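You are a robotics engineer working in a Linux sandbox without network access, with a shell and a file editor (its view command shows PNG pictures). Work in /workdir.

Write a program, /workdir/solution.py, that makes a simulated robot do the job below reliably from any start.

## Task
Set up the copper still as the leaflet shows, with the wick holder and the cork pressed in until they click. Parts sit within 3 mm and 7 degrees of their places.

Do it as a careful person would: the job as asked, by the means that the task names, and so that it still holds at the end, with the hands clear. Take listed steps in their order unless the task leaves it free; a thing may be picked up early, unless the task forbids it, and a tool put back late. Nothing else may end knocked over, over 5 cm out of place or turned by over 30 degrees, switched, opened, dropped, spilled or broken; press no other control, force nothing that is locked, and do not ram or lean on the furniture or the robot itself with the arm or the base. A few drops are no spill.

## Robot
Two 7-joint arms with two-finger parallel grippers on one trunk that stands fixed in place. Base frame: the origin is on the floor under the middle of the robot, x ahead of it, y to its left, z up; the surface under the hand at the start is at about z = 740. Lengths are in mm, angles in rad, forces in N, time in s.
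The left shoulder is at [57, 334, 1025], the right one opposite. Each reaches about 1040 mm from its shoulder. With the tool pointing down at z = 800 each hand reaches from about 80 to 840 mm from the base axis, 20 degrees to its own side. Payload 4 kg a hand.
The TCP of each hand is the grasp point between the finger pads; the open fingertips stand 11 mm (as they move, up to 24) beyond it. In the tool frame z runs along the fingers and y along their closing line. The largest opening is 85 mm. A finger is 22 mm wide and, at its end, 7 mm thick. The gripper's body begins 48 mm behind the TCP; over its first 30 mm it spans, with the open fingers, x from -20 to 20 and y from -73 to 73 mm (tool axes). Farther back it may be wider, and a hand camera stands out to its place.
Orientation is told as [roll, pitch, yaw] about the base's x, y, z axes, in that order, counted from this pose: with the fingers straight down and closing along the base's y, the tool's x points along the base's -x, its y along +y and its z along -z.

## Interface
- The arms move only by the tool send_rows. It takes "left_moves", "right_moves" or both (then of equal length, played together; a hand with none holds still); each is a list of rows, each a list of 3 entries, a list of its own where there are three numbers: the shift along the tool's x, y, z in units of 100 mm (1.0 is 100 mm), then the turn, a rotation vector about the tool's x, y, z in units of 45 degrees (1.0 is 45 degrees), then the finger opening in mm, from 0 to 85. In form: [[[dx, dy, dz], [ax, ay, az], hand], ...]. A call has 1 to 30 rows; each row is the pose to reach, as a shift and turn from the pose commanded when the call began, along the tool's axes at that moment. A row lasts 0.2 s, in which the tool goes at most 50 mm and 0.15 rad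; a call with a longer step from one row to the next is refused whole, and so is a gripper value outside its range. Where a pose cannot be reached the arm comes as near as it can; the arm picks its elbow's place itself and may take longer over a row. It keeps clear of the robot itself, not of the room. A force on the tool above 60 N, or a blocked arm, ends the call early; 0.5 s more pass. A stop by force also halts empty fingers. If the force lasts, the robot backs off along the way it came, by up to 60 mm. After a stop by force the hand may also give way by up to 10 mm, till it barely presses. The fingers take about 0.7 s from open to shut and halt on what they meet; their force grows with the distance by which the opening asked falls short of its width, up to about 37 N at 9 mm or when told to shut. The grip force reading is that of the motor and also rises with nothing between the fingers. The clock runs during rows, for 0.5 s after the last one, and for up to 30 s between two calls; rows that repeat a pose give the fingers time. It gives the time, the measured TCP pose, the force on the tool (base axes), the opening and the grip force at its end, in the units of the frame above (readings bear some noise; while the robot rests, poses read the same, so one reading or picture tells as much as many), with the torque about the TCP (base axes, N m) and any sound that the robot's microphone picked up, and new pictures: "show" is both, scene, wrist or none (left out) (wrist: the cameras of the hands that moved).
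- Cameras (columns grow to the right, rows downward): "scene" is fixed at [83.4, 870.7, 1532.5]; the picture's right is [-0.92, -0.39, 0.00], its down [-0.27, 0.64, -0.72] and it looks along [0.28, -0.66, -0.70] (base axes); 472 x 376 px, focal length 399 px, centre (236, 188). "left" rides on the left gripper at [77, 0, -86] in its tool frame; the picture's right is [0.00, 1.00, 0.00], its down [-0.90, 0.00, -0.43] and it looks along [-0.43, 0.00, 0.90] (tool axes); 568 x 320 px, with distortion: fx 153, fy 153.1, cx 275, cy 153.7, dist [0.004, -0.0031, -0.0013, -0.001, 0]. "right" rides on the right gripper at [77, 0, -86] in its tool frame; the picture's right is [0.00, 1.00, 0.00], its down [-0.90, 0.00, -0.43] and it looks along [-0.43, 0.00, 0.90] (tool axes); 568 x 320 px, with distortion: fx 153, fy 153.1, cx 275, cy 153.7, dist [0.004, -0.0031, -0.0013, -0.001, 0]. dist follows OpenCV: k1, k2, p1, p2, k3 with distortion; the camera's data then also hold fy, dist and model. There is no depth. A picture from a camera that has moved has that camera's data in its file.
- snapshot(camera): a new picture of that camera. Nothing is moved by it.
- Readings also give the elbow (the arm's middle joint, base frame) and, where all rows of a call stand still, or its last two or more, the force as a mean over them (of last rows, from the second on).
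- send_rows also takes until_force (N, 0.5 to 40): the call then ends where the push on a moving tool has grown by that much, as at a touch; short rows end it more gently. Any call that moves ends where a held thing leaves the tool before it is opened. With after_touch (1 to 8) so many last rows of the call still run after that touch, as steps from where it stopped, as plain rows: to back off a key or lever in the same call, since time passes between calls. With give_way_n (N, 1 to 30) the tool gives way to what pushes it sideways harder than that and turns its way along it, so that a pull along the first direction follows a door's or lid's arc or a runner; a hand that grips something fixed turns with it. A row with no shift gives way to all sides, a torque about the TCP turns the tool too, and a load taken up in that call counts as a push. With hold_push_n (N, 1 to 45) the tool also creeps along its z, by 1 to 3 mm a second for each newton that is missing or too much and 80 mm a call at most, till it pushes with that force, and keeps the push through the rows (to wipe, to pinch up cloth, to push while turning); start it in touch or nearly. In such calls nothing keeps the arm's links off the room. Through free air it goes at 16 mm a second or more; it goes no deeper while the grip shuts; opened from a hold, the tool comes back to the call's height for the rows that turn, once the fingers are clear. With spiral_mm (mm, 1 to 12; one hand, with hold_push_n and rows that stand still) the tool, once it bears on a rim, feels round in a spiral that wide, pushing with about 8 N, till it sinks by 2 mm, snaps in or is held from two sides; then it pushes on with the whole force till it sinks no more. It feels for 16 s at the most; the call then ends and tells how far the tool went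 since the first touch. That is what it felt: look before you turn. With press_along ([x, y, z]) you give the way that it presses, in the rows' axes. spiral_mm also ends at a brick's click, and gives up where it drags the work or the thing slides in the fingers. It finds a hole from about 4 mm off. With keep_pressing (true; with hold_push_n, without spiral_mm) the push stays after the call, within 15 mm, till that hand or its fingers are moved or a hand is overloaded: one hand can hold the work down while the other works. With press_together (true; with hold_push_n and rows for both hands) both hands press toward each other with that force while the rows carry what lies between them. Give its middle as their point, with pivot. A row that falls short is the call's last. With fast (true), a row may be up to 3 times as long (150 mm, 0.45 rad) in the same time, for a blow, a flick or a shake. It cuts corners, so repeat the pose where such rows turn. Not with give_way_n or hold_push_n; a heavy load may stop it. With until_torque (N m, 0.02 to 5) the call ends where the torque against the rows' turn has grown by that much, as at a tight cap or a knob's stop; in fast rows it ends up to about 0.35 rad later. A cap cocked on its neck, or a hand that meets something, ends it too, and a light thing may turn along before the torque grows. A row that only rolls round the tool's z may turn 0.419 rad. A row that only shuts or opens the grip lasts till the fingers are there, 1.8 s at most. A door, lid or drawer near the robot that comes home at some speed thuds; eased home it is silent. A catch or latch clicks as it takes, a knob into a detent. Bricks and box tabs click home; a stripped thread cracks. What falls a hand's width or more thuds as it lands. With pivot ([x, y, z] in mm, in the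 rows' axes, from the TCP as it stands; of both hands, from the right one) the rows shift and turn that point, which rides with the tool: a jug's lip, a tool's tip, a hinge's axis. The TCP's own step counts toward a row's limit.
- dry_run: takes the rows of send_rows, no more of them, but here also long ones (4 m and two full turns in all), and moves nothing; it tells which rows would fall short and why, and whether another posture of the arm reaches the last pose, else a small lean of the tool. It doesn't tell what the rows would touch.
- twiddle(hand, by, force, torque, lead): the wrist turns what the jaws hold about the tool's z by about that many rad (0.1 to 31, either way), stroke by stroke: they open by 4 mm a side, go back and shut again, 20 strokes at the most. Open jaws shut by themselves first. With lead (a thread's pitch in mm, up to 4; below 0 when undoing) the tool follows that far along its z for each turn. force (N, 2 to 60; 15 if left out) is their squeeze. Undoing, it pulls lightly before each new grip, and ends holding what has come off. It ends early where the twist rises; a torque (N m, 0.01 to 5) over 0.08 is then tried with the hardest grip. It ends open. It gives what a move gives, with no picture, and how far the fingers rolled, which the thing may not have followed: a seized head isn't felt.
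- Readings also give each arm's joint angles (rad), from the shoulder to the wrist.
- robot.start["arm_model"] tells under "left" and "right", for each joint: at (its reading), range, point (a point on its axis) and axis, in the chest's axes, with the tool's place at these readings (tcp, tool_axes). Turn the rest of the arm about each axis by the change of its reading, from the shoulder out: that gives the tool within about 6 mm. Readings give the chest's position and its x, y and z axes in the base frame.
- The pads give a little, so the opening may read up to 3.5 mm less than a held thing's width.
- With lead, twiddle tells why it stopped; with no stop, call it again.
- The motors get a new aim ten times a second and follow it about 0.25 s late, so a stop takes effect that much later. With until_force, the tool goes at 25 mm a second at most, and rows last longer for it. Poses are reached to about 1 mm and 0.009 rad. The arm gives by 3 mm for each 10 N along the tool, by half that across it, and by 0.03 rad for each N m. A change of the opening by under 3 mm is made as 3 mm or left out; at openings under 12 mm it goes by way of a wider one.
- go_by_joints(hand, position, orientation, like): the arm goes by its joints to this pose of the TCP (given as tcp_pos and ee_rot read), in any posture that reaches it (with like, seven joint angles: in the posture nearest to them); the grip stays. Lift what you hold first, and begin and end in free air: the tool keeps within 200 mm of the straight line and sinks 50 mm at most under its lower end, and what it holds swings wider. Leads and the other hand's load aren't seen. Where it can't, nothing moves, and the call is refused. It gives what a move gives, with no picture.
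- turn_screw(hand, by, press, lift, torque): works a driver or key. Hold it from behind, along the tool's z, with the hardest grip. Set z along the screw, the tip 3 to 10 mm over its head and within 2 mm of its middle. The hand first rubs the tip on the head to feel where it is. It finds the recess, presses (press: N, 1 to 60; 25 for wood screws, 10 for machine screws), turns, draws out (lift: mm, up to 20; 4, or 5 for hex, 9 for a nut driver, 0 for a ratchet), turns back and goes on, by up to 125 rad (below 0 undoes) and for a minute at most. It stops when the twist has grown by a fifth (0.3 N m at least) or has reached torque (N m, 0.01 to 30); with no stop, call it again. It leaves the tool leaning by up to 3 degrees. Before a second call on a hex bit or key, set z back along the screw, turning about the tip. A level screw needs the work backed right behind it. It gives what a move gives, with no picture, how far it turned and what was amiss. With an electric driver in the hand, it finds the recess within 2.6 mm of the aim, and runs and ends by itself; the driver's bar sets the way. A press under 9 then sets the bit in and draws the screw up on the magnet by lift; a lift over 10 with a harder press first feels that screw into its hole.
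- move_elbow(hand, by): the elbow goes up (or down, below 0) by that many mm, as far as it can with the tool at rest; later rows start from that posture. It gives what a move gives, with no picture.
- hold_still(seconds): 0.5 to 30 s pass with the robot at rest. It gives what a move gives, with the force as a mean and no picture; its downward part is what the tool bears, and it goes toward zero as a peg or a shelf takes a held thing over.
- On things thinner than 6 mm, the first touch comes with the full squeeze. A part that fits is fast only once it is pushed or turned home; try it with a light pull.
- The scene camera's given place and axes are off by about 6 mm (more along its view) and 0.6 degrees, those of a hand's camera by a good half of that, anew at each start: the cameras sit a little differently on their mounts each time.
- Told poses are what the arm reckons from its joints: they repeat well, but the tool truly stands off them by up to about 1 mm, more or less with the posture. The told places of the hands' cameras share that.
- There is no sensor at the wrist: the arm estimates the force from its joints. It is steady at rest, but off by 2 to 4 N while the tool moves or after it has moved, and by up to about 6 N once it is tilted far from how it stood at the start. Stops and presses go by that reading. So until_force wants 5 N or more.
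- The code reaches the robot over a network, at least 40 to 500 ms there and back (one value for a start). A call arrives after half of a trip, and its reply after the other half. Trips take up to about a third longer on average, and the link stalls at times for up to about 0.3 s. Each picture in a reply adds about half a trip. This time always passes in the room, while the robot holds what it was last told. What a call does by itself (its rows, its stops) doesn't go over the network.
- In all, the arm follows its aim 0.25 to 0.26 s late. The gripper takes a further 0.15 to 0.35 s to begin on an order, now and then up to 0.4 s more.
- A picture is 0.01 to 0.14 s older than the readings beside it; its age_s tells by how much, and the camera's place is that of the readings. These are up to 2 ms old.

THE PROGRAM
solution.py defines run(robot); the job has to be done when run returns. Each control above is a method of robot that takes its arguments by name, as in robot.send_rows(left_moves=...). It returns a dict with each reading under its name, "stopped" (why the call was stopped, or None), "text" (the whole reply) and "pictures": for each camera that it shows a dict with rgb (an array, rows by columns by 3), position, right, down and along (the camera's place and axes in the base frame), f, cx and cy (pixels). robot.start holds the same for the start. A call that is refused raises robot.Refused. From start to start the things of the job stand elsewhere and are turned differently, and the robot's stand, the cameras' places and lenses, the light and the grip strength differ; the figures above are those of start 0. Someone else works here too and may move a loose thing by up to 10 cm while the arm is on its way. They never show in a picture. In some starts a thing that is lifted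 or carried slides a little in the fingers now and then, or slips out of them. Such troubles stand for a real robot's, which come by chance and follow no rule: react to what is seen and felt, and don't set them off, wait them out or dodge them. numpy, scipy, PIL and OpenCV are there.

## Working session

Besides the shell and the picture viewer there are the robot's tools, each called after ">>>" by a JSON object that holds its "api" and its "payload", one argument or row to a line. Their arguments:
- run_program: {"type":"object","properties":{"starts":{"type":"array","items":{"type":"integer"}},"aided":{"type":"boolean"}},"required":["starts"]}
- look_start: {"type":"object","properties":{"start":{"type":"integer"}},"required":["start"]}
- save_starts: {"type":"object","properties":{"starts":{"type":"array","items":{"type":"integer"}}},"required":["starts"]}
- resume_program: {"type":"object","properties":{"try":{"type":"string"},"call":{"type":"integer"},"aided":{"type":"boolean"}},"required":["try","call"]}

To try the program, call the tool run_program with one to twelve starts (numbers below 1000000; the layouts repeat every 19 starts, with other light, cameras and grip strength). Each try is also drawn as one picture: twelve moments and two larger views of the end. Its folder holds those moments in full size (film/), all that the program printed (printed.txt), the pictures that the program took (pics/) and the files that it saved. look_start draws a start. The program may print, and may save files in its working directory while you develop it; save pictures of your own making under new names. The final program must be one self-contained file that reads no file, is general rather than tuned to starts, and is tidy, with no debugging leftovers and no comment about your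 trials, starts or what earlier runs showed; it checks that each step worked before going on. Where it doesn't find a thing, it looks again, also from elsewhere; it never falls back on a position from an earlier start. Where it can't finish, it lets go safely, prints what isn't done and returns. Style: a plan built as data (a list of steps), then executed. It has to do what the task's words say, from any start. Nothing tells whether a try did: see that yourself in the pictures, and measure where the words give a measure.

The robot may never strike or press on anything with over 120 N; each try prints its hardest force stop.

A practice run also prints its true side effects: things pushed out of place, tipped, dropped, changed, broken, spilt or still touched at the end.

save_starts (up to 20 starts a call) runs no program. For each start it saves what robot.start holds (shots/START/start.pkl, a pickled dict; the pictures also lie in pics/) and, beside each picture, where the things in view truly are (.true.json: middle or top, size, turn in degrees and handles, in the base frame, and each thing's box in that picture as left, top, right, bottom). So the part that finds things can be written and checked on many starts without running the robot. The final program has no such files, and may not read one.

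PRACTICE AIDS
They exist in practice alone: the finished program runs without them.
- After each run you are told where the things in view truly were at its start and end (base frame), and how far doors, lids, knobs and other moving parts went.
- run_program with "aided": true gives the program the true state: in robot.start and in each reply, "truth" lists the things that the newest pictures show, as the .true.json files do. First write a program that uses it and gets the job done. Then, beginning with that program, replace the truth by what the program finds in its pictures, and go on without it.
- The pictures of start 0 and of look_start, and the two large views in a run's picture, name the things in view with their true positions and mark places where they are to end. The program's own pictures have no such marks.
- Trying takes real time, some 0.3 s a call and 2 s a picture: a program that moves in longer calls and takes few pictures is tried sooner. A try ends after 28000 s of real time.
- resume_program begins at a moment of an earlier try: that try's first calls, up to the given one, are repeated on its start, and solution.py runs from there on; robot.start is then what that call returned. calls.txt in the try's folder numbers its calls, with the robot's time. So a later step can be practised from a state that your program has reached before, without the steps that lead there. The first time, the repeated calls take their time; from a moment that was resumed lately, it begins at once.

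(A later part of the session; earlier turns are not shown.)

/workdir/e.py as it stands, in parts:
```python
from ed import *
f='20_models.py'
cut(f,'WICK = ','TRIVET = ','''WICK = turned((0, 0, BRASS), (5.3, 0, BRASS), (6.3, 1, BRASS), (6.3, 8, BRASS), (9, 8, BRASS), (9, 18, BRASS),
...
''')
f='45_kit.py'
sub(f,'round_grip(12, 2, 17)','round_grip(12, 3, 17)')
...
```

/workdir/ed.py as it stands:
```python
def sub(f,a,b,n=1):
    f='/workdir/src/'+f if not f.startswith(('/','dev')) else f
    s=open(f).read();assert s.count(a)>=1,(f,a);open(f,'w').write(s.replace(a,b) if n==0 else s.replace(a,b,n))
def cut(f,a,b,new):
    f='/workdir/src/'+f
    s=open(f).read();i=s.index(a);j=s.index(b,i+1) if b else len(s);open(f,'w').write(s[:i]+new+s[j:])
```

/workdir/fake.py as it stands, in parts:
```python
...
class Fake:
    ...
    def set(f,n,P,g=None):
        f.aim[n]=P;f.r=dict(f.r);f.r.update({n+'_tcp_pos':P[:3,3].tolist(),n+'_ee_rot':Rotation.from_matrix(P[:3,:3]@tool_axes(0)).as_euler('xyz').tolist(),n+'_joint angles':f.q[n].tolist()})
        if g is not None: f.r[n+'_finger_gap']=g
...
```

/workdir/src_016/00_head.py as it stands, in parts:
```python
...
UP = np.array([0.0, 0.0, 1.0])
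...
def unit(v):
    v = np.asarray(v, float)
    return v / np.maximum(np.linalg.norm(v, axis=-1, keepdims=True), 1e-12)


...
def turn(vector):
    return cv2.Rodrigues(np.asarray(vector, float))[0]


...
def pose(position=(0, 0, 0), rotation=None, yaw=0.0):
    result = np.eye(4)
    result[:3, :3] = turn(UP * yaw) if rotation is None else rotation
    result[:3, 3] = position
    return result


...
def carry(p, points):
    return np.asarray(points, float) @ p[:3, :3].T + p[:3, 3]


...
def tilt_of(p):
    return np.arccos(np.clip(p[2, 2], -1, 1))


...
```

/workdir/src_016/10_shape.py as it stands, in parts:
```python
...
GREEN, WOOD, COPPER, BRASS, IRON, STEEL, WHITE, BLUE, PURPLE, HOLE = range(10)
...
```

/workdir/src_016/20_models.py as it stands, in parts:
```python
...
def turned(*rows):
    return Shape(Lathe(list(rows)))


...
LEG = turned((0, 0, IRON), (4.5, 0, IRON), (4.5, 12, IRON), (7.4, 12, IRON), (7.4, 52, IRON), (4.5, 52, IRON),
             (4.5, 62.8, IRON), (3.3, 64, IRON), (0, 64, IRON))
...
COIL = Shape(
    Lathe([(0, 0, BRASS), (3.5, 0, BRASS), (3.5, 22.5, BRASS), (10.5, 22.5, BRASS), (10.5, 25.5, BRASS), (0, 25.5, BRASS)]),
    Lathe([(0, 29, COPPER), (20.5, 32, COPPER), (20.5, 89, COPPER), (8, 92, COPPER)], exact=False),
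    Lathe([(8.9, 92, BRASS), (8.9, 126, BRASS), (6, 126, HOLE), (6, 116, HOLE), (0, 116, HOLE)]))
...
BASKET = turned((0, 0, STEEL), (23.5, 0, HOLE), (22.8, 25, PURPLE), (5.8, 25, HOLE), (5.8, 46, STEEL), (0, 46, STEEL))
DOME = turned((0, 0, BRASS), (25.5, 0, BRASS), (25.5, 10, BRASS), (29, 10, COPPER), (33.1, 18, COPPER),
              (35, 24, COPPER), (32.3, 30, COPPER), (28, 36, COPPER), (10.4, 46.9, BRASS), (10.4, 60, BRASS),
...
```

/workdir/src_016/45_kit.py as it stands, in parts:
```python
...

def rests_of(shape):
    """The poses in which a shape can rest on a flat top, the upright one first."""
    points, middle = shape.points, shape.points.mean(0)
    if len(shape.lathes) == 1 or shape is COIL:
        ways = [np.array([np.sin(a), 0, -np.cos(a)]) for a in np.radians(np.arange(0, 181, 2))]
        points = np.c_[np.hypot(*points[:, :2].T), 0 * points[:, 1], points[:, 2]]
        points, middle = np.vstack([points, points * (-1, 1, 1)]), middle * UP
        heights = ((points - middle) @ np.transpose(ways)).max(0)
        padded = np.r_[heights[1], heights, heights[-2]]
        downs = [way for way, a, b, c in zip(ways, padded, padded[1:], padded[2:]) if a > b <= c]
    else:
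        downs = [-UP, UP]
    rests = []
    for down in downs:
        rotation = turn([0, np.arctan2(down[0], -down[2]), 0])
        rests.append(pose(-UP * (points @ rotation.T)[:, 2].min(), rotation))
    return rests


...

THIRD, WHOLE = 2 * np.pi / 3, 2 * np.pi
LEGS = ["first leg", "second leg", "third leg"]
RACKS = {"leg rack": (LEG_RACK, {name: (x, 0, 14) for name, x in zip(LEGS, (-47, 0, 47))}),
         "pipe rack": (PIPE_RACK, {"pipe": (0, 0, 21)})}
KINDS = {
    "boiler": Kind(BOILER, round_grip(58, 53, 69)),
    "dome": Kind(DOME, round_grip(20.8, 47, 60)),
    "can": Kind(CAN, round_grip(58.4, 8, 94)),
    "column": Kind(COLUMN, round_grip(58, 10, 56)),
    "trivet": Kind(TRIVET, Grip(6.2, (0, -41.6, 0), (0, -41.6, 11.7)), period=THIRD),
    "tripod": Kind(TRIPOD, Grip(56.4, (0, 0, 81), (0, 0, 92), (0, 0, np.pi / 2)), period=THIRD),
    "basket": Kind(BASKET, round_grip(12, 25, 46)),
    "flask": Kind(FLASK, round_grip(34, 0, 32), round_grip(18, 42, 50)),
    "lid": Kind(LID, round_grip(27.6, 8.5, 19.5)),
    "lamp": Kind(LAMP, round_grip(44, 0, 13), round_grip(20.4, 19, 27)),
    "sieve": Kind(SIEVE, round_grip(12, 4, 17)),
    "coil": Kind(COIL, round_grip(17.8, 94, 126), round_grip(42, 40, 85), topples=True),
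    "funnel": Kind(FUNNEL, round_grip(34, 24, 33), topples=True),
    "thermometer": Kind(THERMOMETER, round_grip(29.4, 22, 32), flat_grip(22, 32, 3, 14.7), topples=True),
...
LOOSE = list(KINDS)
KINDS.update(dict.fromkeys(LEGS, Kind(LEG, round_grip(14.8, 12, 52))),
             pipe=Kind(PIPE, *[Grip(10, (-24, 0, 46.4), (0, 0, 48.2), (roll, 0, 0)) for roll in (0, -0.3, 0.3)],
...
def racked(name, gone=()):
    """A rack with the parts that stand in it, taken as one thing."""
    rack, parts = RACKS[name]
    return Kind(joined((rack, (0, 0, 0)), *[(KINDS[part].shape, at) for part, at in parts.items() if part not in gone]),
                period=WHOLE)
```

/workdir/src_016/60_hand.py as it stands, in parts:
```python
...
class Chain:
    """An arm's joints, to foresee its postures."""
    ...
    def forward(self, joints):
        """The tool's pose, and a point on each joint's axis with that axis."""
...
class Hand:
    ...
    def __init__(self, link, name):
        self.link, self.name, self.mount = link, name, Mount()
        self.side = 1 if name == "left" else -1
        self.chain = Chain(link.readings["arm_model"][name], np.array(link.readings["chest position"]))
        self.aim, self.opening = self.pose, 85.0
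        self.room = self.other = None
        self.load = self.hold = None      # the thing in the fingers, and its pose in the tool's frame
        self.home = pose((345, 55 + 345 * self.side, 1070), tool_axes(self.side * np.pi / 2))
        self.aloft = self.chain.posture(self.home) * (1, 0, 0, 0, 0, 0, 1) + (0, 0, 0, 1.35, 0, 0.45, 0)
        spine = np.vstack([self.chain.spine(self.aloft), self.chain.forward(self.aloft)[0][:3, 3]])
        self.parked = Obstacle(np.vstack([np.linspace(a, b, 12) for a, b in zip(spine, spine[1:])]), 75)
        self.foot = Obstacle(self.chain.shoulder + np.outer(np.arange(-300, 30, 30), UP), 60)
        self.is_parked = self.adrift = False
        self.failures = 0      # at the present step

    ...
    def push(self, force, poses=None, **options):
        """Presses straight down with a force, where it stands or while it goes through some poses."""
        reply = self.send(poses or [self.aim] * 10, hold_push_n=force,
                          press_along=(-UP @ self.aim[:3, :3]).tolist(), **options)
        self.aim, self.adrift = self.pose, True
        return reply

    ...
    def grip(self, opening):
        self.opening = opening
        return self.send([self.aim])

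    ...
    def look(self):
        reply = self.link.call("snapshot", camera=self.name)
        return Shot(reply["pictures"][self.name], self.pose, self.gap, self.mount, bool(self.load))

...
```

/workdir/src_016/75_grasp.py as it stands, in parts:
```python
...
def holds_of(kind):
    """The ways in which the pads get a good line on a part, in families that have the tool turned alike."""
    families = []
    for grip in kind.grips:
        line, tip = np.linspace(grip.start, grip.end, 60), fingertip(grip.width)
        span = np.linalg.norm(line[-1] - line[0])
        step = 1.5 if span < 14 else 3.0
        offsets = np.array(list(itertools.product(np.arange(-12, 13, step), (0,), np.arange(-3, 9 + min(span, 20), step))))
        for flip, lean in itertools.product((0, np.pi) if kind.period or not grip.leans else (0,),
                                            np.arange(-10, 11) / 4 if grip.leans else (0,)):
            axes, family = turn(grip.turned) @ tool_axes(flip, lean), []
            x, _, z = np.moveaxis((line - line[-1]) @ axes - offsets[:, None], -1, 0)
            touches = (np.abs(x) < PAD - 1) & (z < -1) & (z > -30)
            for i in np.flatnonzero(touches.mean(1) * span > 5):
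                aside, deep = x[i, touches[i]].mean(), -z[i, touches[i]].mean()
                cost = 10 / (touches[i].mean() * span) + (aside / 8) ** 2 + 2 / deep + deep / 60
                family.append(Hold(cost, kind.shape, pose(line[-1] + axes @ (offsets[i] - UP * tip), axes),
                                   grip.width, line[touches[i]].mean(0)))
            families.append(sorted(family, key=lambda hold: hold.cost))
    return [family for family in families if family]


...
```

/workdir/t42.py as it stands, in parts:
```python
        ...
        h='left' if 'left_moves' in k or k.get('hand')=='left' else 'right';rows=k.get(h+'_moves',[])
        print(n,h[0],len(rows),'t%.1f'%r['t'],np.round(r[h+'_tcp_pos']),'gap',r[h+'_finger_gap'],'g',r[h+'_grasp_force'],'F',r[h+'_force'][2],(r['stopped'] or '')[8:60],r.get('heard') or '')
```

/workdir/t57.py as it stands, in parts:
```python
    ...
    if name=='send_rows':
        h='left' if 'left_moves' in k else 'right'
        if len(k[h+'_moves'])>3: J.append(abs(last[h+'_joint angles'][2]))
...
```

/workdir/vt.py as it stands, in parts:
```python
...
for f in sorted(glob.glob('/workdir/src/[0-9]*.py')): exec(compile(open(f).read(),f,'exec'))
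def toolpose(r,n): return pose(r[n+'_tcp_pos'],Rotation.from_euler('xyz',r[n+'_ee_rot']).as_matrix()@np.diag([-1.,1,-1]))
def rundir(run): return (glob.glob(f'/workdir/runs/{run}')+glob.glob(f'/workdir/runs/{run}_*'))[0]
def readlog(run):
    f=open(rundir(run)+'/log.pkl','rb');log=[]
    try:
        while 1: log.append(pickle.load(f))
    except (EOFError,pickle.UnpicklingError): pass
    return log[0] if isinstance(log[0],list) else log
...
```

View /workdir/v/b.png

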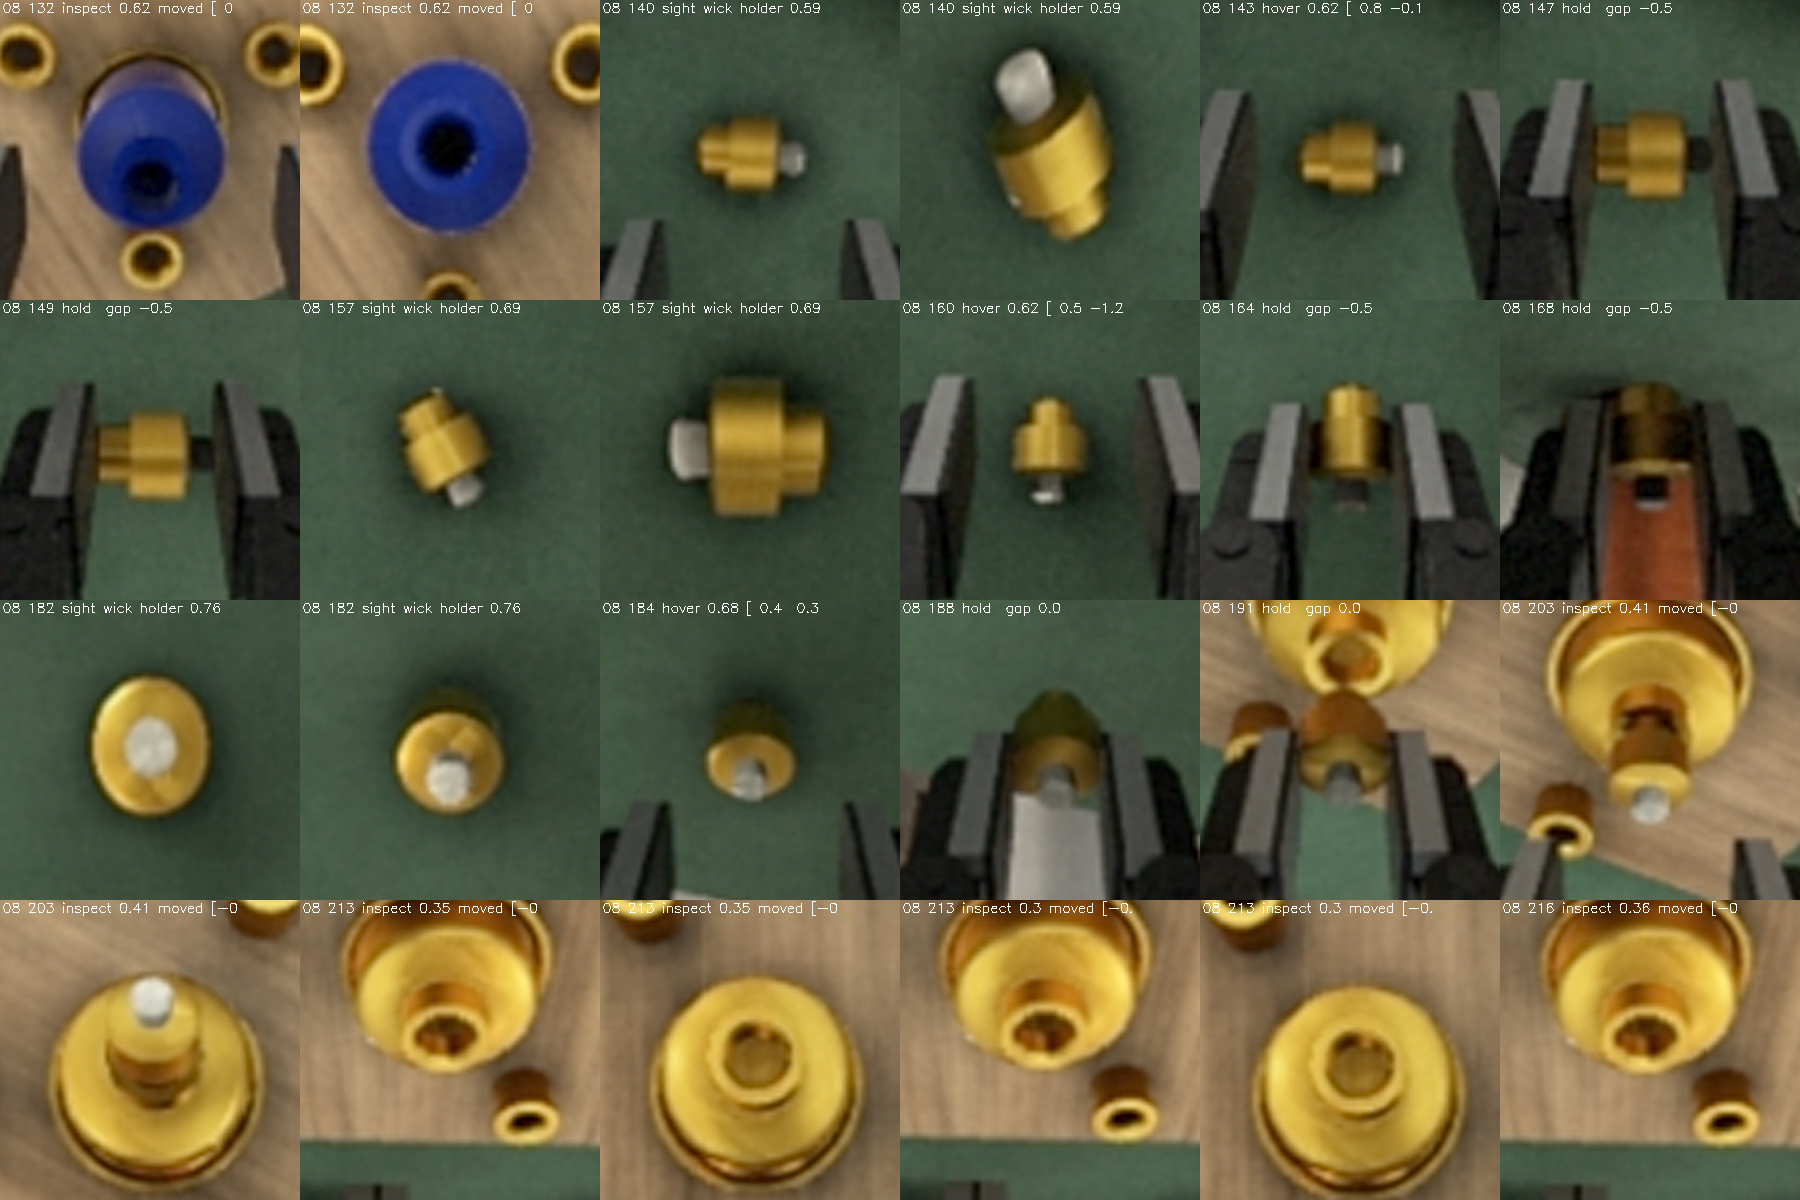

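View /workdir/v/a.png

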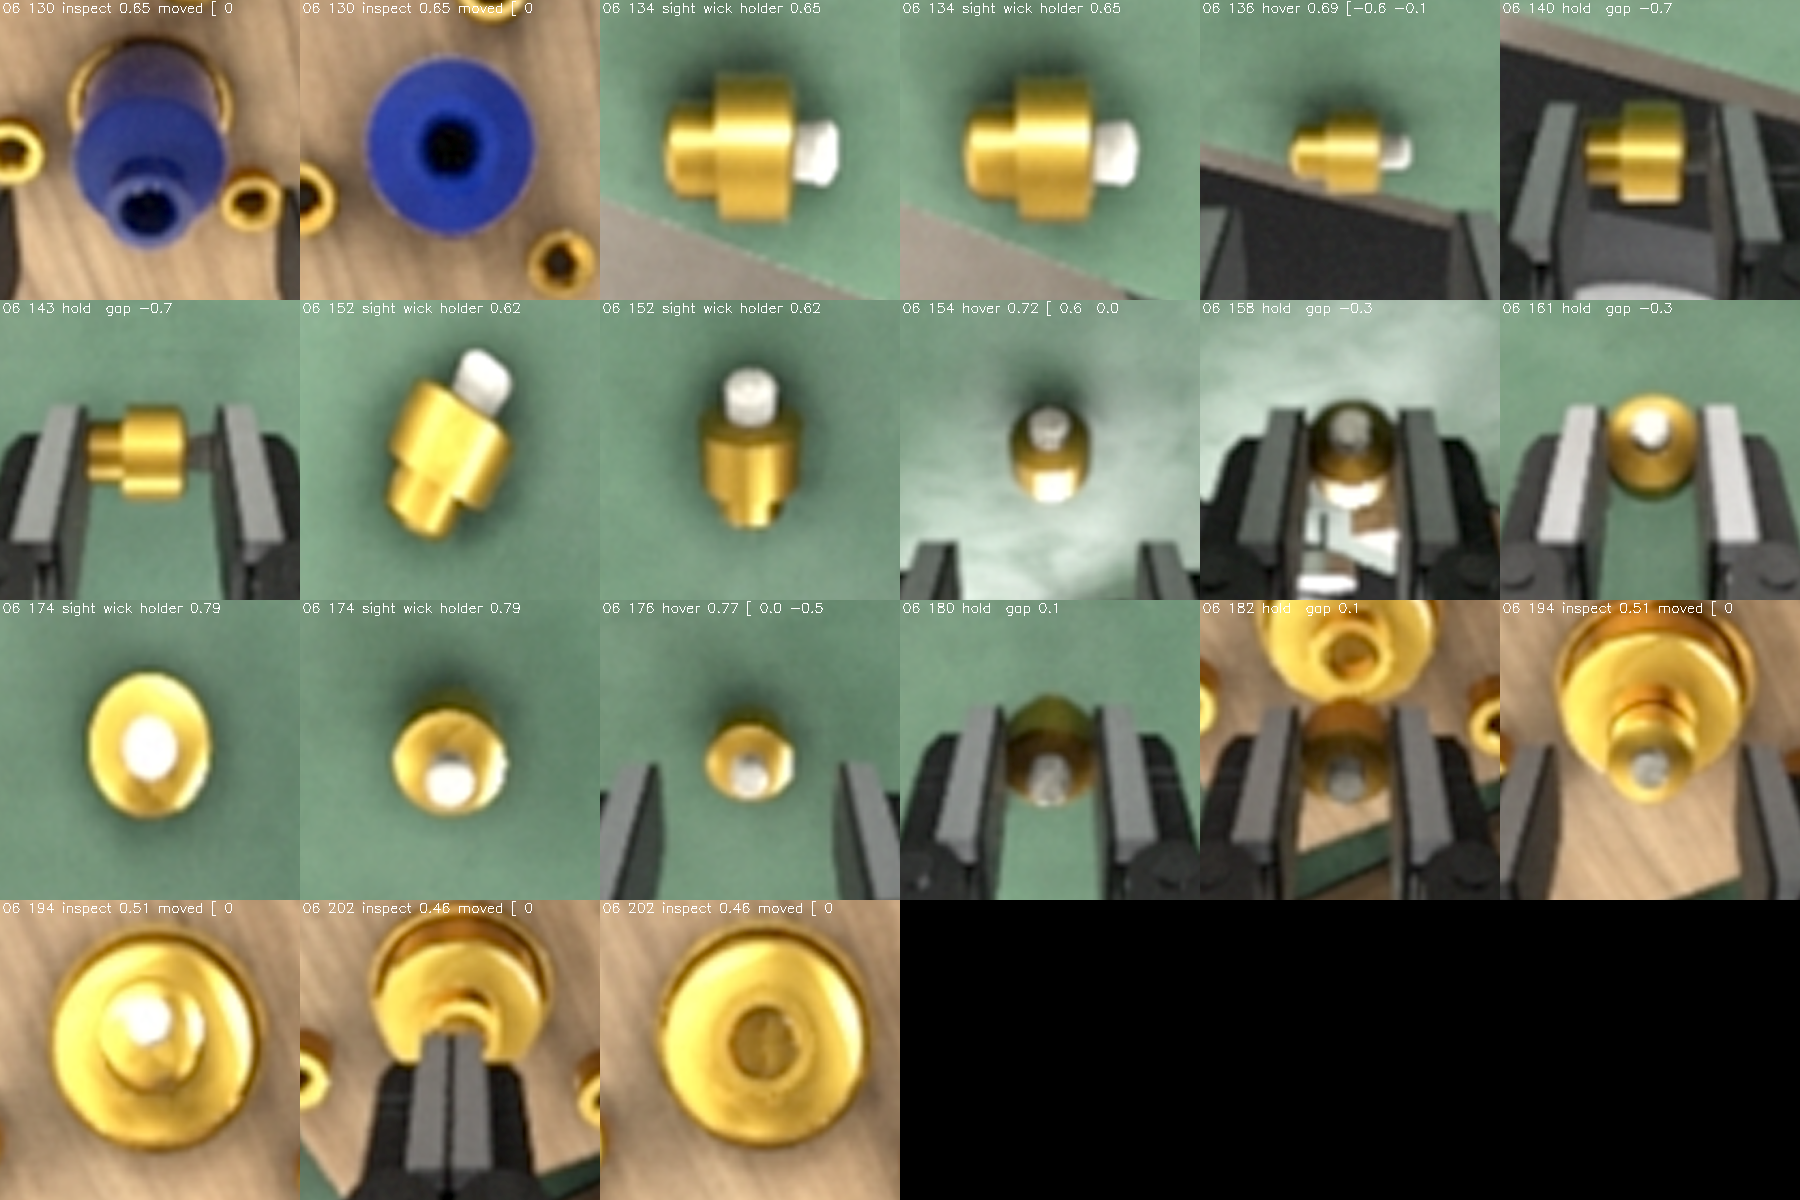

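```bash
cd /workdir && cat > t65.py <<'EOF'
# drift under push vs joint compliance model
from vt import *
D=[]
for d in sorted(glob.glob('runs/01[456]_*')):
    log=readlog(d[5:]);n=0;step='';last=None;s=log[0][2]
    ch={h:Chain(s['arm_model'][h],np.array(s['chest position'])) for h in('left','right')}
    for name,k,r in log:
        if name=='note':
            if k['what']=='STEP': step=k['line'].split(' ',2)[2]
            continue
        n+=name!='start'
        if k.get('hold_push_n',0)>15:
            h='left' if 'left_moves' in k else 'right';q=np.array(r[h+'_joint angles']);T,P,A=ch[h].forward(q)
            J=np.vstack([np.cross(A,T[:3,3]-P).T,A.T]);F=np.array(r[h+'_force']);dp=np.subtract(r[h+'_tcp_pos'],last[h+'_tcp_pos'])
            D.append((d[5:],n,step,J,F,np.array(last[h+'_force']),dp,np.subtract(q,last[h+'_joint angles']),k['hold_push_n'],r.get('heard'),r['stopped'],np.array(r[h+'_torque']),T,r[h+'_grasp_force'],k[h+'_moves'][0][2],ch[h].shoulder))
        if name!='snapshot': last=r
pickle.dump(D,open('push.pkl','wb'))
for x in D:
    run,n,step,J,F,F0,dp,dq,f,heard,st,M,T,g,op,sh=x;out=unit((T[:3,3]-sh)*(1,1,0));side=np.cross(UP,out)
    C=J[:3]@J[:3].T
    print(run,n,step[:4],f,'g',g,'F',np.array([F@out,F@side,F[2]]).round(1),'F0 %.1f'%F0[2],'dp',np.array([dp@out,dp@side,dp[2]]).round(1),'r %.0f'%np.linalg.norm((T[:3,3]-sh)[:2]),'z %.0f'%T[2,3],'tilt %.0f'%(180-np.degrees(tilt_of(T))),'C %.2f'%(out@C[:,2]/C[2,2]),heard or '',(st or '')[30:55])
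EOF
python3 t65.py
```

```text
014_start14 159 wick 20 g 44.3 F [-1.8  2.8 19.2] F0 7.2 dp [ 0.6  0.1 -3.5] r 579 z 803 tilt 73 C 0.31 snap 
014_start14 166 wick 38 g 34.4 F [-13.2   2.7  39.4] F0 -0.4 dp [ 1.1 -0.  -0.9] r 587 z 825 tilt 1 C 0.59  
014_start14 525 cork 20 g 43.9 F [-2.5  1.9 19.4] F0 0.3 dp [ 0.   0.5 -2.9] r 585 z 1030 tilt 1 C 0.22 snap 
014_start14 532 cork 38 g 34.3 F [-4.   1.  37.9] F0 3.9 dp [-0.1 -0.1 -0.2] r 585 z 1043 tilt 1 C 0.20  
014_start18 165 wick 20 g 40.6 F [-5.7 -0.2 21.1] F0 8.0 dp [ 0.1 -0.3 -5.7] r 557 z 802 tilt 72 C 0.29 snap 
014_start18 172 wick 38 g 31.1 F [-12.2   0.3  38.1] F0 1.5 dp [ 0.9 -0.  -0.1] r 564 z 825 tilt 0 C 0.62  
014_start18 537 cork 20 g 41.0 F [-0.3  0.1 19.8] F0 2.2 dp [ 1.1 -0.7 -1.4] r 561 z 1038 tilt 1 C 0.24  
014_start18 544 cork 38 g 30.9 F [-8.4  2.5 39.1] F0 7.4 dp [ 0.1  0.7 -1.4] r 563 z 1042 tilt 1 C 0.23 snap 
014_start5 147 wick 20 g 22.6 F [-13.8   8.1  20.3] F0 8.6 dp [-2.2  1.6 -4.3] r 563 z 802 tilt 73 C 0.27 snap 
014_start5 154 wick 38 g 13.2 F [-11.5   1.8  37.6] F0 3.2 dp [ 0.6  1.8 -1.1] r 571 z 825 tilt 1 C 0.61  
014_start5 534 cork 20 g 22.7 F [-1.2 -0.5 20. ] F0 3.5 dp [-0.1  0.1 -4.8] r 565 z 1029 tilt 1 C 0.24  
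014_start5 541 cork 38 g 12.9 F [-4.6 -1.8 38. ] F0 3.0 dp [-0.5  0.2 -1.4] r 565 z 1041 tilt 1 C 0.22 snap 
015_start1035 178 wick 30 g 41.6 F [-9.5  1.  29.5] F0 7.6 dp [-1.  -0.7 -3.6] r 573 z 802 tilt 74 C 0.28 snap 
015_start19 155 wick 30 g 22.3 F [-11.3  13.6  29.7] F0 8.0 dp [ -0.5   8.1 -13.8] r 612 z 793 tilt 73 C 0.35 snap 
015_start20 154 wick 30 g 22.6 F [-3.2  3.4 28.9] F0 8.0 dp [ 0.5 -0.6 -4.8] r 502 z 801 tilt 74 C 0.24 snap 
015_start20 555 cork 30 g 22.6 F [-2.1 -1.7 20.1] F0 2.3 dp [  2.4  -1.  -13. ] r 601 z 1021 tilt 15 C 0.33 snap 
015_start22 163 wick 30 g 33.4 F [-3.6  2.3 30.5] F0 10.0 dp [ 0.4 -0.9 -3.3] r 524 z 802 tilt 74 C 0.26  
015_start22 169 wick 40 g 23.5 F [-13.4  -1.3  40.8] F0 2.6 dp [  0.2   0.4 -22.1] r 531 z 808 tilt 1 C 0.71  
015_start27 153 wick 30 g 40.3 F [-5.7 -2.8 29.2] F0 8.1 dp [ 0.6 -0.3 -4.6] r 611 z 802 tilt 73 C 0.32 snap 
015_start30 157 wick 30 g 32.5 F [-2.  -2.  28.9] F0 7.0 dp [ 0.4 -0.1 -5.2] r 456 z 801 tilt 73 C 0.21 snap 
015_start34 247 wick 30 g 41.9 F [-4.3 -2.9 29.2] F0 6.0 dp [ 0.1 -0.9 -1.1] r 612 z 807 tilt 73 C 0.31  
015_start34 253 wick 40 g 31.3 F [-11.3   1.1  39.3] F0 0.8 dp [ 3.2 -0.4 -0.1] r 625 z 830 tilt 1 C 0.53  
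016_start100 194 wick 22 g 33.3 F [-4.4 -0.1 20. ] F0 6.4 dp [ 1.7  0.2 -8.5] r 673 z 808 tilt 0 C 0.50 snap 
016_start100 608 cork 22 g 32.7 F [-4.4  1.8 22.8] F0 0.8 dp [ 0.3  0.1 -4.4] r 565 z 1031 tilt 1 C 0.25 snap 
016_start102 212 wick 22 g 41.1 F [-6.  -0.8 22.1] F0 6.8 dp [ 0.3 -0.3 -4.3] r 612 z 813 tilt 0 C 0.57 snap 
016_start102 642 cork 22 g 41.2 F [-2.2 -0.2 21.8] F0 2.8 dp [ 0.   0.4 -2.1] r 533 z 1033 tilt 1 C 0.28 snap 
016_start105 253 wick 22 g 21.9 F [-6.4  1.2 22. ] F0 8.2 dp [ 1.3 -0.  -9. ] r 689 z 808 tilt 1 C 0.48 snap 
016_start106 188 wick 22 g 31.7 F [-4.1 -3.5 21.7] F0 11.7 dp [ 1.   0.1 -0.4] r 462 z 815 tilt 1 C 0.81  
016_start106 197 wick 40 g 21.8 F [ 3.  -0.5 39.9] F0 2.6 dp [10.8 -0.4 -2. ] r 470 z 827 tilt 2 C 0.80  
016_start106 278 wick 22 g 31.7 F [-4.6 -0.1 21.6] F0 7.5 dp [ 0.4  0.2 -4.8] r 459 z 813 tilt 1 C 0.83 snap 
016_start106 701 cork 22 g 31.8 F [-2.6  1.5 21. ] F0 3.2 dp [ 0.2  0.  -3.6] r 459 z 1032 tilt 0 C 0.38 snap 
016_start108 196 wick 22 g 21.7 F [-0.7  0.6 17.5] F0 8.3 dp [ 2.2 -0.6 -7. ] r 787 z 811 tilt 15 C 0.41  
016_start108 207 wick 40 g 17.7 F [0.3 2.3 2.9] F0 1.3 dp [ 9.3 -8.3 -8.4] r 794 z 822 tilt 25 C 0.39  : the arm was blocked; th
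016_start108 275 wick 22 g 22.1 F [-3.8  1.2 19.7] F0 7.6 dp [ 1.2 -0.1 -8.5] r 785 z 809 tilt 15 C 0.41 snap 
016_start110 170 wick 22 g 22.7 F [-5.5 -0.8 22.5] F0 7.2 dp [ 0.9 -0.4 -8.5] r 615 z 808 tilt 0 C 0.58 snap 
016_start95 183 wick 22 g 24.1 F [-6.6  0.1 22.2] F0 8.8 dp [ 1.   0.3 -6.9] r 617 z 809 tilt 0 C 0.57 snap 
016_start98 192 wick 22 g 25.8 F [-4.1 -1.7 21.1] F0 6.8 dp [ 0.2 -0.5 -7.9] r 530 z 810 tilt 15 C 0.76 snap 
016_start98 584 cork 22 g 25.9 F [-3.3 -0.2 21.8] F0 1.5 dp [ 0.4 -0.3 -5.7] r 531 z 1031 tilt 15 C 0.28  
016_start98 593 cork 40 g 16.0 F [-7.3  0.4 40.9] F0 2.3 dp [-0.1 -0.1 -1.4] r 532 z 1043 tilt 1 C 0.27 snap 
```

```bash
cd /workdir && cat > t66.py <<'EOF'
# coil picks: hold, grip force, weight, slips
from vt import *
for d in sorted(glob.glob('runs/01[56]_*')):
    log=readlog(d[5:]);n=0;step='';last=None;line=''
    for name,k,r in log:
        if name=='note':
            w=k['what']
            if w=='STEP': step=k['line'].split(' ',2)[2]
            if step!='coil': continue
            if w=='gripped':
                h,(nm,hold,piv)=next(iter(k['state']['loads'].items()));T=toolpose(last,h);f0=last[h+'_force']
                a=hold[:3,2];x,_,z=carry(hold,piv)
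                print(f'\n{d[5:]} {n} g{last[h+"_grasp_force"]:.0f} w{last[h+"_finger_gap"]:.0f} pivot z{piv[2]:.0f} at x{x:.0f} z{z:.0f} axis {np.degrees(np.arctan2(a[0],-a[2])):.0f}',end='')
            if w=='slip': print(' slip',' '.join(k['line'].split()[2:]),end='')
            if w=='insert': print(' ins',k['line'].split('left')[1].split()[0],end='')
            continue
        n+=name!='start'
        if name!='snapshot': last=r
EOF
python3 t66.py; echo; cat src/25_gripper.py src/10_shape.py
```

```text
015_start1035 444 g42 w18 pivot z118 at x-2 z22 axis 72 slip 0.05 [93.1 0.0 45.4] -52.0 slip 0.13 [-75.0 0.0 26.9] 39.0 ins -2.3
015_start1035 467 g42 w18 pivot z119 at x-0 z20 axis 57 slip 0.02 [-3.1 0.0 -6.3] 0.0 ins -5.1 ins -3.2
015_start1035 494 g42 w18 pivot z119 at x0 z20 axis -57 ins -1.3
015_start20 399 g23 w40 pivot z73 at x-0 z18 axis 100 ins -1.1
015_start20 418 g23 w18 pivot z119 at x-0 z20 axis 57 slip 0.11 [-32.9 -0.0 4.7] 16.0 slip 0.15 [-2.9 0.0 -0.8] 0.0 ins -0.5
015_start30 365 g33 w18 pivot z118 at x1 z21 axis -71 ins -0.7
016_start100 446 g32 w18 pivot z117 at x-0 z19 axis 86 ins 0.1
016_start102 448 g41 w18 pivot z119 at x0 z20 axis -57 slip 0.88 [15.3 0.0 1.0] -7.0 slip 0.26 [ 4.0 0.0 -0.5] 0.0 ins 77.4 slip 0.29 [-23.2 0.0 2.3] 11.0 ins -3.4
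016_start102 482 g41 w18 pivot z119 at x-0 z20 axis -57 slip 0.78 [15.3 0.0 1.0] -7.0 slip 0.02 [ 6.9 0.0 -0.9] 0.0 ins 0.2
016_start105 498 g22 w42 pivot z73 at x1 z12 axis -100 slip 0.01 [ 4.0 0.0 -0.0] 0.0 ins -4.0
016_start105 519 g22 w18 pivot z119 at x2 z19 axis -43 slip 0.36 [55.1 0.0 13.6] -28.0 slip 0.08 [-0.0 -0.0 -8.0] 0.0 ins -4.3 slip 1.59 [113.5 -0.0 84.1] -73.0 slip 0.1 [-4.8 0.0 -1.5] 0.0 ins -4.9
016_start106 502 g32 w18 pivot z118 at x-1 z21 axis 72 ins 0.3
016_start110 405 g23 w42 pivot z73 at x0 z18 axis -100 ins -1.1
016_start110 429 g23 w18 pivot z119 at x0 z20 axis -57 slip 0.26 [23.2 0.0 2.3] -11.0 slip 0.01 [13.7 0.0 -2.8] 0.0 ins 21.8 ins -4.9
016_start110 460 g23 w18 pivot z119 at x2 z19 axis -43 slip 0.33 [14.0 0.0 0.0] 0.0 slip 0.05 [ 4.0 0.0 -8.1] 0.0 ins 13.8 slip 0.36 [44.2 0.0 8.6] -22.0 ins 9.1
016_start110 522 g23 w18 pivot z119 at x-0 z20 axis -57 slip 0.65 [15.3 0.0 1.0] -7.0 ins 25.4 slip 0.05 [13.9 -0.0 -1.8] 0.0 slip 0.15 [-27.1 0.0 3.1] 13.0 ins -3.5
016_start110 556 g23 w18 pivot z119 at x-4 z16 axis 72 ins 0.4
016_start98 427 g26 w18 pivot z118 at x-2 z19 axis 72 ins 1.3


# ---------------------------------------------------------------- the gripper

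CAMERA_AT = np.array([77.0, 0.0, -86.0])
PAD = 11.0      # half the width of a finger


def fingertip(gap):
    """How far the fingertips stand beyond the TCP at this opening."""
    return np.sqrt(57.15 ** 2 - (gap / 2 - 4.9) ** 2) - 32


def finger_boxes(gap):
    """Boxes (low and high corner, in the tool's frame) round the fingers and their links."""
    g, t = gap / 2, fingertip(gap)
    one = np.array([[(-PAD, g, t - 20), (PAD, g + 7.5, t)],
                    [(-PAD, g, t - 38), (PAD, g + 13, t - 20)],
                    [(-19.5, g + 1, t - 46), (19.5, g + 24, t - 36)],
                    [(-19.5, max(g - 12, 0), t - 58), (19.5, g + 32, t - 46)],
                    [(-19.5, 0, -95), (19.5, max(g + 32, 62), t - 58)]])
    other = one * [1, -1, 1]
    other[:, :, 1] = other[:, ::-1, 1]
    return np.vstack([one, other])


HAND_BOXES = np.array([[(-38, -43, -150), (38, 43, -64)],       # the gripper's body
                       [(-54, -20, -128), (-38, 20, -78)],      # its plug
                       [(38, -22, -128), (102, 22, -76)],       # its camera
                       [(-46, -48, -190), (90, 48, -140)]])     # the wrist's flange


def corners(boxes):
    return boxes[:, list(itertools.product((0, 1), repeat=3)), [0, 1, 2]]

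# ---------------------------------------------------------------- shapes

GREEN, WOOD, COPPER, BRASS, IRON, STEEL, WHITE, BLUE, PURPLE, HOLE = range(10)
SHINY = (COPPER, BRASS, STEEL)


def mirrors_table(rays, normals, up):
    """Where a shiny face with these normals shows the table rather than its own colour."""
    return (rays - 2 * (rays * normals).sum(-1, keepdims=True) * normals) @ up < -0.05


@dataclass
class Lathe:
    """A turned surface: rows (radius, height, material of the face that follows),
    outward along the underside, up the outside and inward over the top."""
    rows: list
    origin: tuple = (0, 0, 0)
    axis: tuple = (0, 0, 1)
    exact: bool = True      # False: only a stand-in for the true surface, with no edges to fit


@dataclass
class Block:
    low: tuple
    high: tuple
    material: int


def rod(start, end, radius, material):
    along = np.subtract(end, start)
    length = np.linalg.norm(along)
    return Lathe([(radius, 0, material), (radius, length, material)], np.array(start, float), along / length)


def skin(low, high, step):
    """Points on the faces of a box, a step apart at most."""
    ticks = [np.linspace(a, b, int((b - a) / step) + 2) for a, b in zip(low, high)]
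    grid = np.stack(np.meshgrid(*ticks), -1).reshape(-1, 3)
    return grid[((grid == low) | (grid == high)).any(1)]


class Shape:
    """Turned surfaces and blocks in a frame of their own."""

    def __init__(self, *pieces):
        self.lathes = [p for p in pieces if isinstance(p, Lathe)]
        self.blocks = [p for p in pieces if isinstance(p, Block)]
        faces = []
        for lathe in self.lathes:
            axis = unit(lathe.axis)
            for (r0, z0, material), (r1, z1, _) in zip(lathe.rows, lathe.rows[1:]):
                faces.append([*(lathe.origin + axis * z0), *axis, r0, r1 - r0, (z1 - z0) or 2e-3, material])
        faces = np.array(faces).reshape(-1, 10)
        self.base, self.axis = faces[:, :3], faces[:, 3:6]
        self.radius, self.widening, self.rise = faces[:, 6:9].T
        self.materials = np.r_[faces[:, 9], [b.material for b in self.blocks], -1].astype(int)
        self.points = self._surface(3.0)
        self.middle = (self.points.min(0) + self.points.max(0)) / 2
        self.reach = np.linalg.norm(self.points - self.middle, axis=1).max()

    def _surface(self, step):
        clouds = []
        for base, axis, r, dr, dz in zip(self.base, self.axis, self.radius, self.widening, self.rise):
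            e1, e2 = across(axis)
            for s in np.linspace(0, 1, int(np.hypot(dr, dz) / step) + 2):
                a = np.linspace(0, 2 * np.pi, int(6.3 * (r + s * dr) / step) + 1, endpoint=False)[:, None]
                clouds.append(base + axis * s * dz + (r + s * dr) * (np.cos(a) * e1 + np.sin(a) * e2))
        for block in self.blocks:
            clouds.append(skin(block.low, block.high, max(step, np.linalg.norm(np.subtract(block.high, block.low)) / 55)))
        cloud = np.vstack(clouds)
        return cloud[np.unique(np.round(cloud / (0.7 * step)), axis=0, return_index=True)[1]]

    def cast(self, eye, rays):
        """Distance to and number of the face that each unit ray meets first (inf and -1 for none)."""
        offset = eye - self.base
        oz, dz = (offset * self.axis).sum(1), rays @ self.axis.T
        slope = self.widening / self.rise
        r0 = self.radius + slope * oz
        a = 1 - dz ** 2 * (1 + slope ** 2)
        b = rays @ offset.T - dz * (oz + slope * r0)
        c = (offset ** 2).sum(1) - oz ** 2 - r0 ** 2
        with np.errstate(all="ignore"):
            root = np.sqrt(b * b - a * c)
            hits = np.full(a.shape, np.inf)
            for t in ((-b - root) / a, (-b + root) / a):
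                s = (oz + t * dz) / self.rise
                hits = np.where((s >= 0) & (s <= 1) & (t > 0) & (t < hits), t, hits)
            columns = [hits]
            for block in self.blocks:
                t0, t1 = (block.low - eye) / rays, (block.high - eye) / rays
                enter, leave = np.minimum(t0, t1).max(1), np.maximum(t0, t1).min(1)
                columns.append(np.where((enter <= leave) & (enter > 0), enter, np.inf)[:, None])
        hits = np.hstack(columns)
        distance = hits.min(1)
        return distance, np.where(np.isfinite(distance), hits.argmin(1), -1)

    def normals(self, points, faces):
        """The outward normals at points on turned faces."""
        faces = np.clip(faces, 0, len(self.base) - 1)
        offsets, axes = points - self.base[faces], self.axis[faces]
        outward = unit(offsets - axes * (offsets * axes).sum(1, keepdims=True))
        return unit(outward * self.rise[faces, None] - axes * self.widening[faces, None])

    def outline(self, eye, up, step):
        """Points on the creases and the contour that face the eye, the lines' ways there,
        and how plainly they show (up to 1)."""
        points, ways, plain = [], [], []

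        def line(start, end, how_plain=1.0):
            count = max(1, int(np.linalg.norm(end - start) / step))
            points.append(start + np.outer((np.arange(count) + 0.5) / count, end - start))
            ways.append(np.tile(unit(end - start), (count, 1)))
            plain.append(np.full(count, how_plain))

        for lathe in (lathe for lathe in self.lathes if lathe.exact):
            axis = unit(lathe.axis)
            e1, e2 = across(axis)
            rows = np.array(lathe.rows, float)
            local = np.array([e1, e2, axis]) @ (eye - lathe.origin)
            away, bearing = np.hypot(local[0], local[1]) + 1e-9, np.arctan2(local[1], local[0])
            run = unit(np.diff(rows[:, :2], axis=0))
            limit = run[:, 1] * rows[:-1, 0] + run[:, 0] * (local[2] - rows[:-1, 1])
            for i, (r, z, material) in enumerate(rows):
                if r > 0.5 and 0 < i < len(run):
                    a = np.linspace(0, 2 * np.pi, max(8, int(6.3 * r / step)), endpoint=False)
                    facing = [run[k, 1] * away * np.cos(a - bearing) > limit[k] for k in (i - 1, i)]
                    crease = run[i - 1] @ run[i] < 0.75 or rows[i - 1, 2] != material
                    shows = (facing[0] | facing[1]) if crease else (facing[0] != facing[1])
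                    out = np.outer(np.cos(a[shows]), e1) + np.outer(np.sin(a[shows]), e2)
                    points.append(lathe.origin + axis * z + r * out)
                    ways.append(np.outer(np.cos(a[shows]), e2) - np.outer(np.sin(a[shows]), e1))
                    rays, bright = unit(points[-1] - eye), False
                    for k, seen in zip((i - 1, i), facing):
                        normals = out * run[k, 1] - axis * run[k, 0]
                        dim = mirrors_table(rays, normals, up) if rows[k, 2] in SHINY else normals @ up < 0.2
                        bright = bright | (seen[shows] & ~dim)
                    plain.append(np.where(bright, 1.0, 0.25))
                if i < len(run) and run[i, 1] > 0 and abs(limit[i]) < run[i, 1] * away:
                    for side in (-1, 1):
                        a = bearing + side * np.arccos(limit[i] / (run[i, 1] * away))
                        out = np.cos(a) * e1 + np.sin(a) * e2
                        line(*(lathe.origin + axis * h + out * q for q, h, _ in rows[i:i + 2]),
                             0.6 if material in SHINY else 1.0)
        for block in self.blocks:
            (x0, y0, _), (x1, y1, top) = block.low, block.high
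            corners = np.array([[x0, y0, top], [x1, y0, top], [x1, y1, top], [x0, y1, top]], float)
            for i in range(4):
                line(corners[i - 1], corners[i])
        points, ways, plain = np.vstack(points), np.vstack(ways), np.concatenate(plain)
        distance = np.linalg.norm(points - eye, axis=1)
        shows = self.cast(eye, unit(points - eye))[0] > distance - 1.5
        return points[shows], ways[shows], plain[shows]
```

```bash
cd /workdir
python3 - <<'EOF'
from ed import *
# ---- models
sub('20_models.py','DOME = turned((0, 0, BRASS), (25.5, 0, BRASS),','DOME = turned((0, 40, COPPER), (23.2, 12, COPPER), (23.2, 0, BRASS), (25.5, 0, BRASS),')
# ---- kit
cut('45_kit.py','def rests_of(shape):','THIRD, WHOLE =','''def tipped(shape, tilt):
    """The pose of a shape that touches a flat top and is turned about its x by a tilt."""
    rotation = turn([tilt, 0, 0])
    return pose(-UP * (shape.points @ rotation[2]).min(), rotation)


def resting_tilts(shape):
    """The tilts at which a shape can rest on a flat top, from 0 on, and the one from which it falls back to 0."""
    points, middle = shape.points[:, 1:], shape.points.mean(0)[1:]
    is_round = len(shape.lathes) == 1 or shape is COIL
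    if is_round:
        profile = np.c_[np.hypot(*shape.points[:, :2].T), points[:, 1]]
        points, middle = np.vstack([profile, profile * (-1, 1)]), middle * (0, 1)
    tilts = np.radians(np.arange(0, 360, 2))
    heights = ((middle - points) @ [np.sin(tilts), np.cos(tilts)]).max(0)
    rests = (np.roll(heights, 1) > heights) & (heights <= np.roll(heights, -1)) & ((tilts < 3.15) | (not is_round))
    return tilts[rests], tilts[np.argmax(np.diff(heights) < 0)]


@dataclass(frozen=True)
class Grip:
    """A line on a part along which the pads can take it, the part's width there, and how much of the line
    they have to touch.  The fingers come along the part's -z and close along its y, or else along these axes
    turned by a rotation vector.  leans: they may also come at a slant about the line that they close along."""
    width: float
    start: tuple
    end: tuple
    turned: tuple = (0, 0, 0)
    leans: bool = True
    least: float = 5.0


def round_grip(width, low, high, least=5.0):
    return Grip(width, (0, 0, low), (0, 0, high), least=least)


def flat_grip(low, high, inner, outer):
    """On two faces that are square to the part's axis."""
    return Grip(high - low, (0, -inner, (low + high) / 2), (0, -outer, (low + high) / 2), (np.pi / 2, 0, 0), False)


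class Kind:
    """A sort of part.  period: the turn about its own axis after which it looks the same (0 for any).
    topples: it is as likely to lie as to stand.  reversible: it is the same upside down."""

    def __init__(self, shape, *grips, period=0.0, topples=False, reversible=False):
        tilts, self.brink = resting_tilts(shape)
        self.shape, self.grips, self.period, self.stands = shape, grips, period, self.brink > 0.28
        self.rests = [tipped(shape, tilt) for tilt in tilts if tilt < 1.6 or not reversible]
        self.usual = [rest for rest in self.rests if tilt_of(rest) < (1.7 if topples else 0.1)]

    def period_at(self, rest):
        return self.period if abs(rest[2, 2]) > 0.99 else WHOLE


''')
sub('45_kit.py','round_grip(58, 53, 69))','round_grip(58, 53, 69), round_grip(76, 0, 7))')
sub('45_kit.py','round_grip(20.8, 47, 60))','round_grip(20.8, 47, 60), round_grip(51, 0, 10), round_grip(70, 22, 26, 3))')
sub('45_kit.py','(0, -41.6, 11.7)), period=THIRD)','(0, -41.6, 11.7)), period=THIRD, reversible=True)')
sub('45_kit.py','round_grip(12, 25, 46))','round_grip(12, 25, 46), round_grip(46.6, 0, 25))')
sub('45_kit.py','round_grip(27.6, 8.5, 19.5))','round_grip(27.6, 8.5, 19.5), round_grip(51, 0, 6), round_grip(59, 6, 8.5, 2))')
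sub('45_kit.py','round_grip(12, 4, 17))','round_grip(12, 4, 17), round_grip(50.6, 0, 4, 3))')
sub('45_kit.py','round_grip(17.8, 94, 126), round_grip(42, 40, 85)','round_grip(17.8, 93, 121, 20), round_grip(42, 48, 78, 18)')
sub('45_kit.py','round_grip(34, 24, 33), topples','round_grip(34, 24, 33), round_grip(8, 0, 12), topples')
sub('45_kit.py','Kind(LEG, round_grip(14.8, 12, 52))','Kind(LEG, round_grip(14.8, 12, 52), reversible=True)')
sub('75_grasp.py','touches.mean(1) * span > 5','touches.mean(1) * span > grip.least')
EOF
cat ed.py; python3 - <<'EOF'
from vt import *
for n,k in KINDS.items(): print(n,[round(np.degrees(np.arctan2(r[2,1],r[2,2]))) for r in k.rests],len(k.usual),'brink',round(np.degrees(k.brink)),k.stands,k.shape.points.mean(0).round(),sum(map(len,holds_of(k))))
print([len(racked(n).usual) for n in RACKS])
EOF
```

```text
def sub(f,a,b,n=1):
    f='/workdir/src/'+f if not f.startswith(('/','dev')) else f
    s=open(f).read();assert s.count(a)>=1,(f,a);open(f,'w').write(s.replace(a,b) if n==0 else s.replace(a,b,n))
def cut(f,a,b,new):
    f='/workdir/src/'+f
    s=open(f).read();i=s.index(a);j=s.index(b,i+1) if b else len(s);open(f,'w').write(s[:i]+new+s[j:])
boiler [0, 52, 78, 118, 180] 1 brink 50 True [-0. -0. 32.] 3280
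dome [0, 68, 126, 180] 1 brink 46 True [-0.  0. 24.] 8288
can [0, 90, 180] 1 brink 24 True [ 0.  0. 44.] 1248
column [0, 90, 180] 1 brink 44 True [-0.  0. 27.] 1228
trivet [0, 90] 1 brink 82 True [-0.  0.  6.] 6524
tripod [0, 86, 180, -100] 1 brink 20 True [ 0. -0. 64.] 6430
basket [0, 92, 128, 180] 1 brink 58 True [-0. -0. 15.] 2393
flask [0, 90, 180] 1 brink 36 True [-0. -0. 23.] 3771
lid [0, 90, 180] 1 brink 88 True [0. 0. 7.] 6717
lamp [0, 90, 134, 180] 1 brink 62 True [ 0. -0. 11.] 6085
sieve [0, 90, 146, 180] 1 brink 82 True [-0.  0.  3.] 5376
coil [0, 90, 180] 2 brink 4 False [-0.  0. 66.] 658
funnel [0, 62, 180] 2 brink 10 False [-0. -0. 22.] 5866
thermometer [0, 60, 90, 180] 3 brink 4 False [-0. -0. 25.] 3172
wick holder [0, 90, 126, 180] 2 brink 24 True [-0. -0. 12.] 3094
cork [0, 90, 180] 2 brink 24 True [ 0.  0. 12.] 3748
first leg [0, 90] 1 brink 8 False [-0. -0. 32.] 1228
second leg [0, 90] 1 brink 8 False [-0. -0. 32.] 1228
third leg [0, 90] 1 brink 8 False [-0. -0. 32.] 1228
pipe [0, 90, 180, -90] 1 brink 6 False [-7.  0. 38.] 7534
[1, 1]
```

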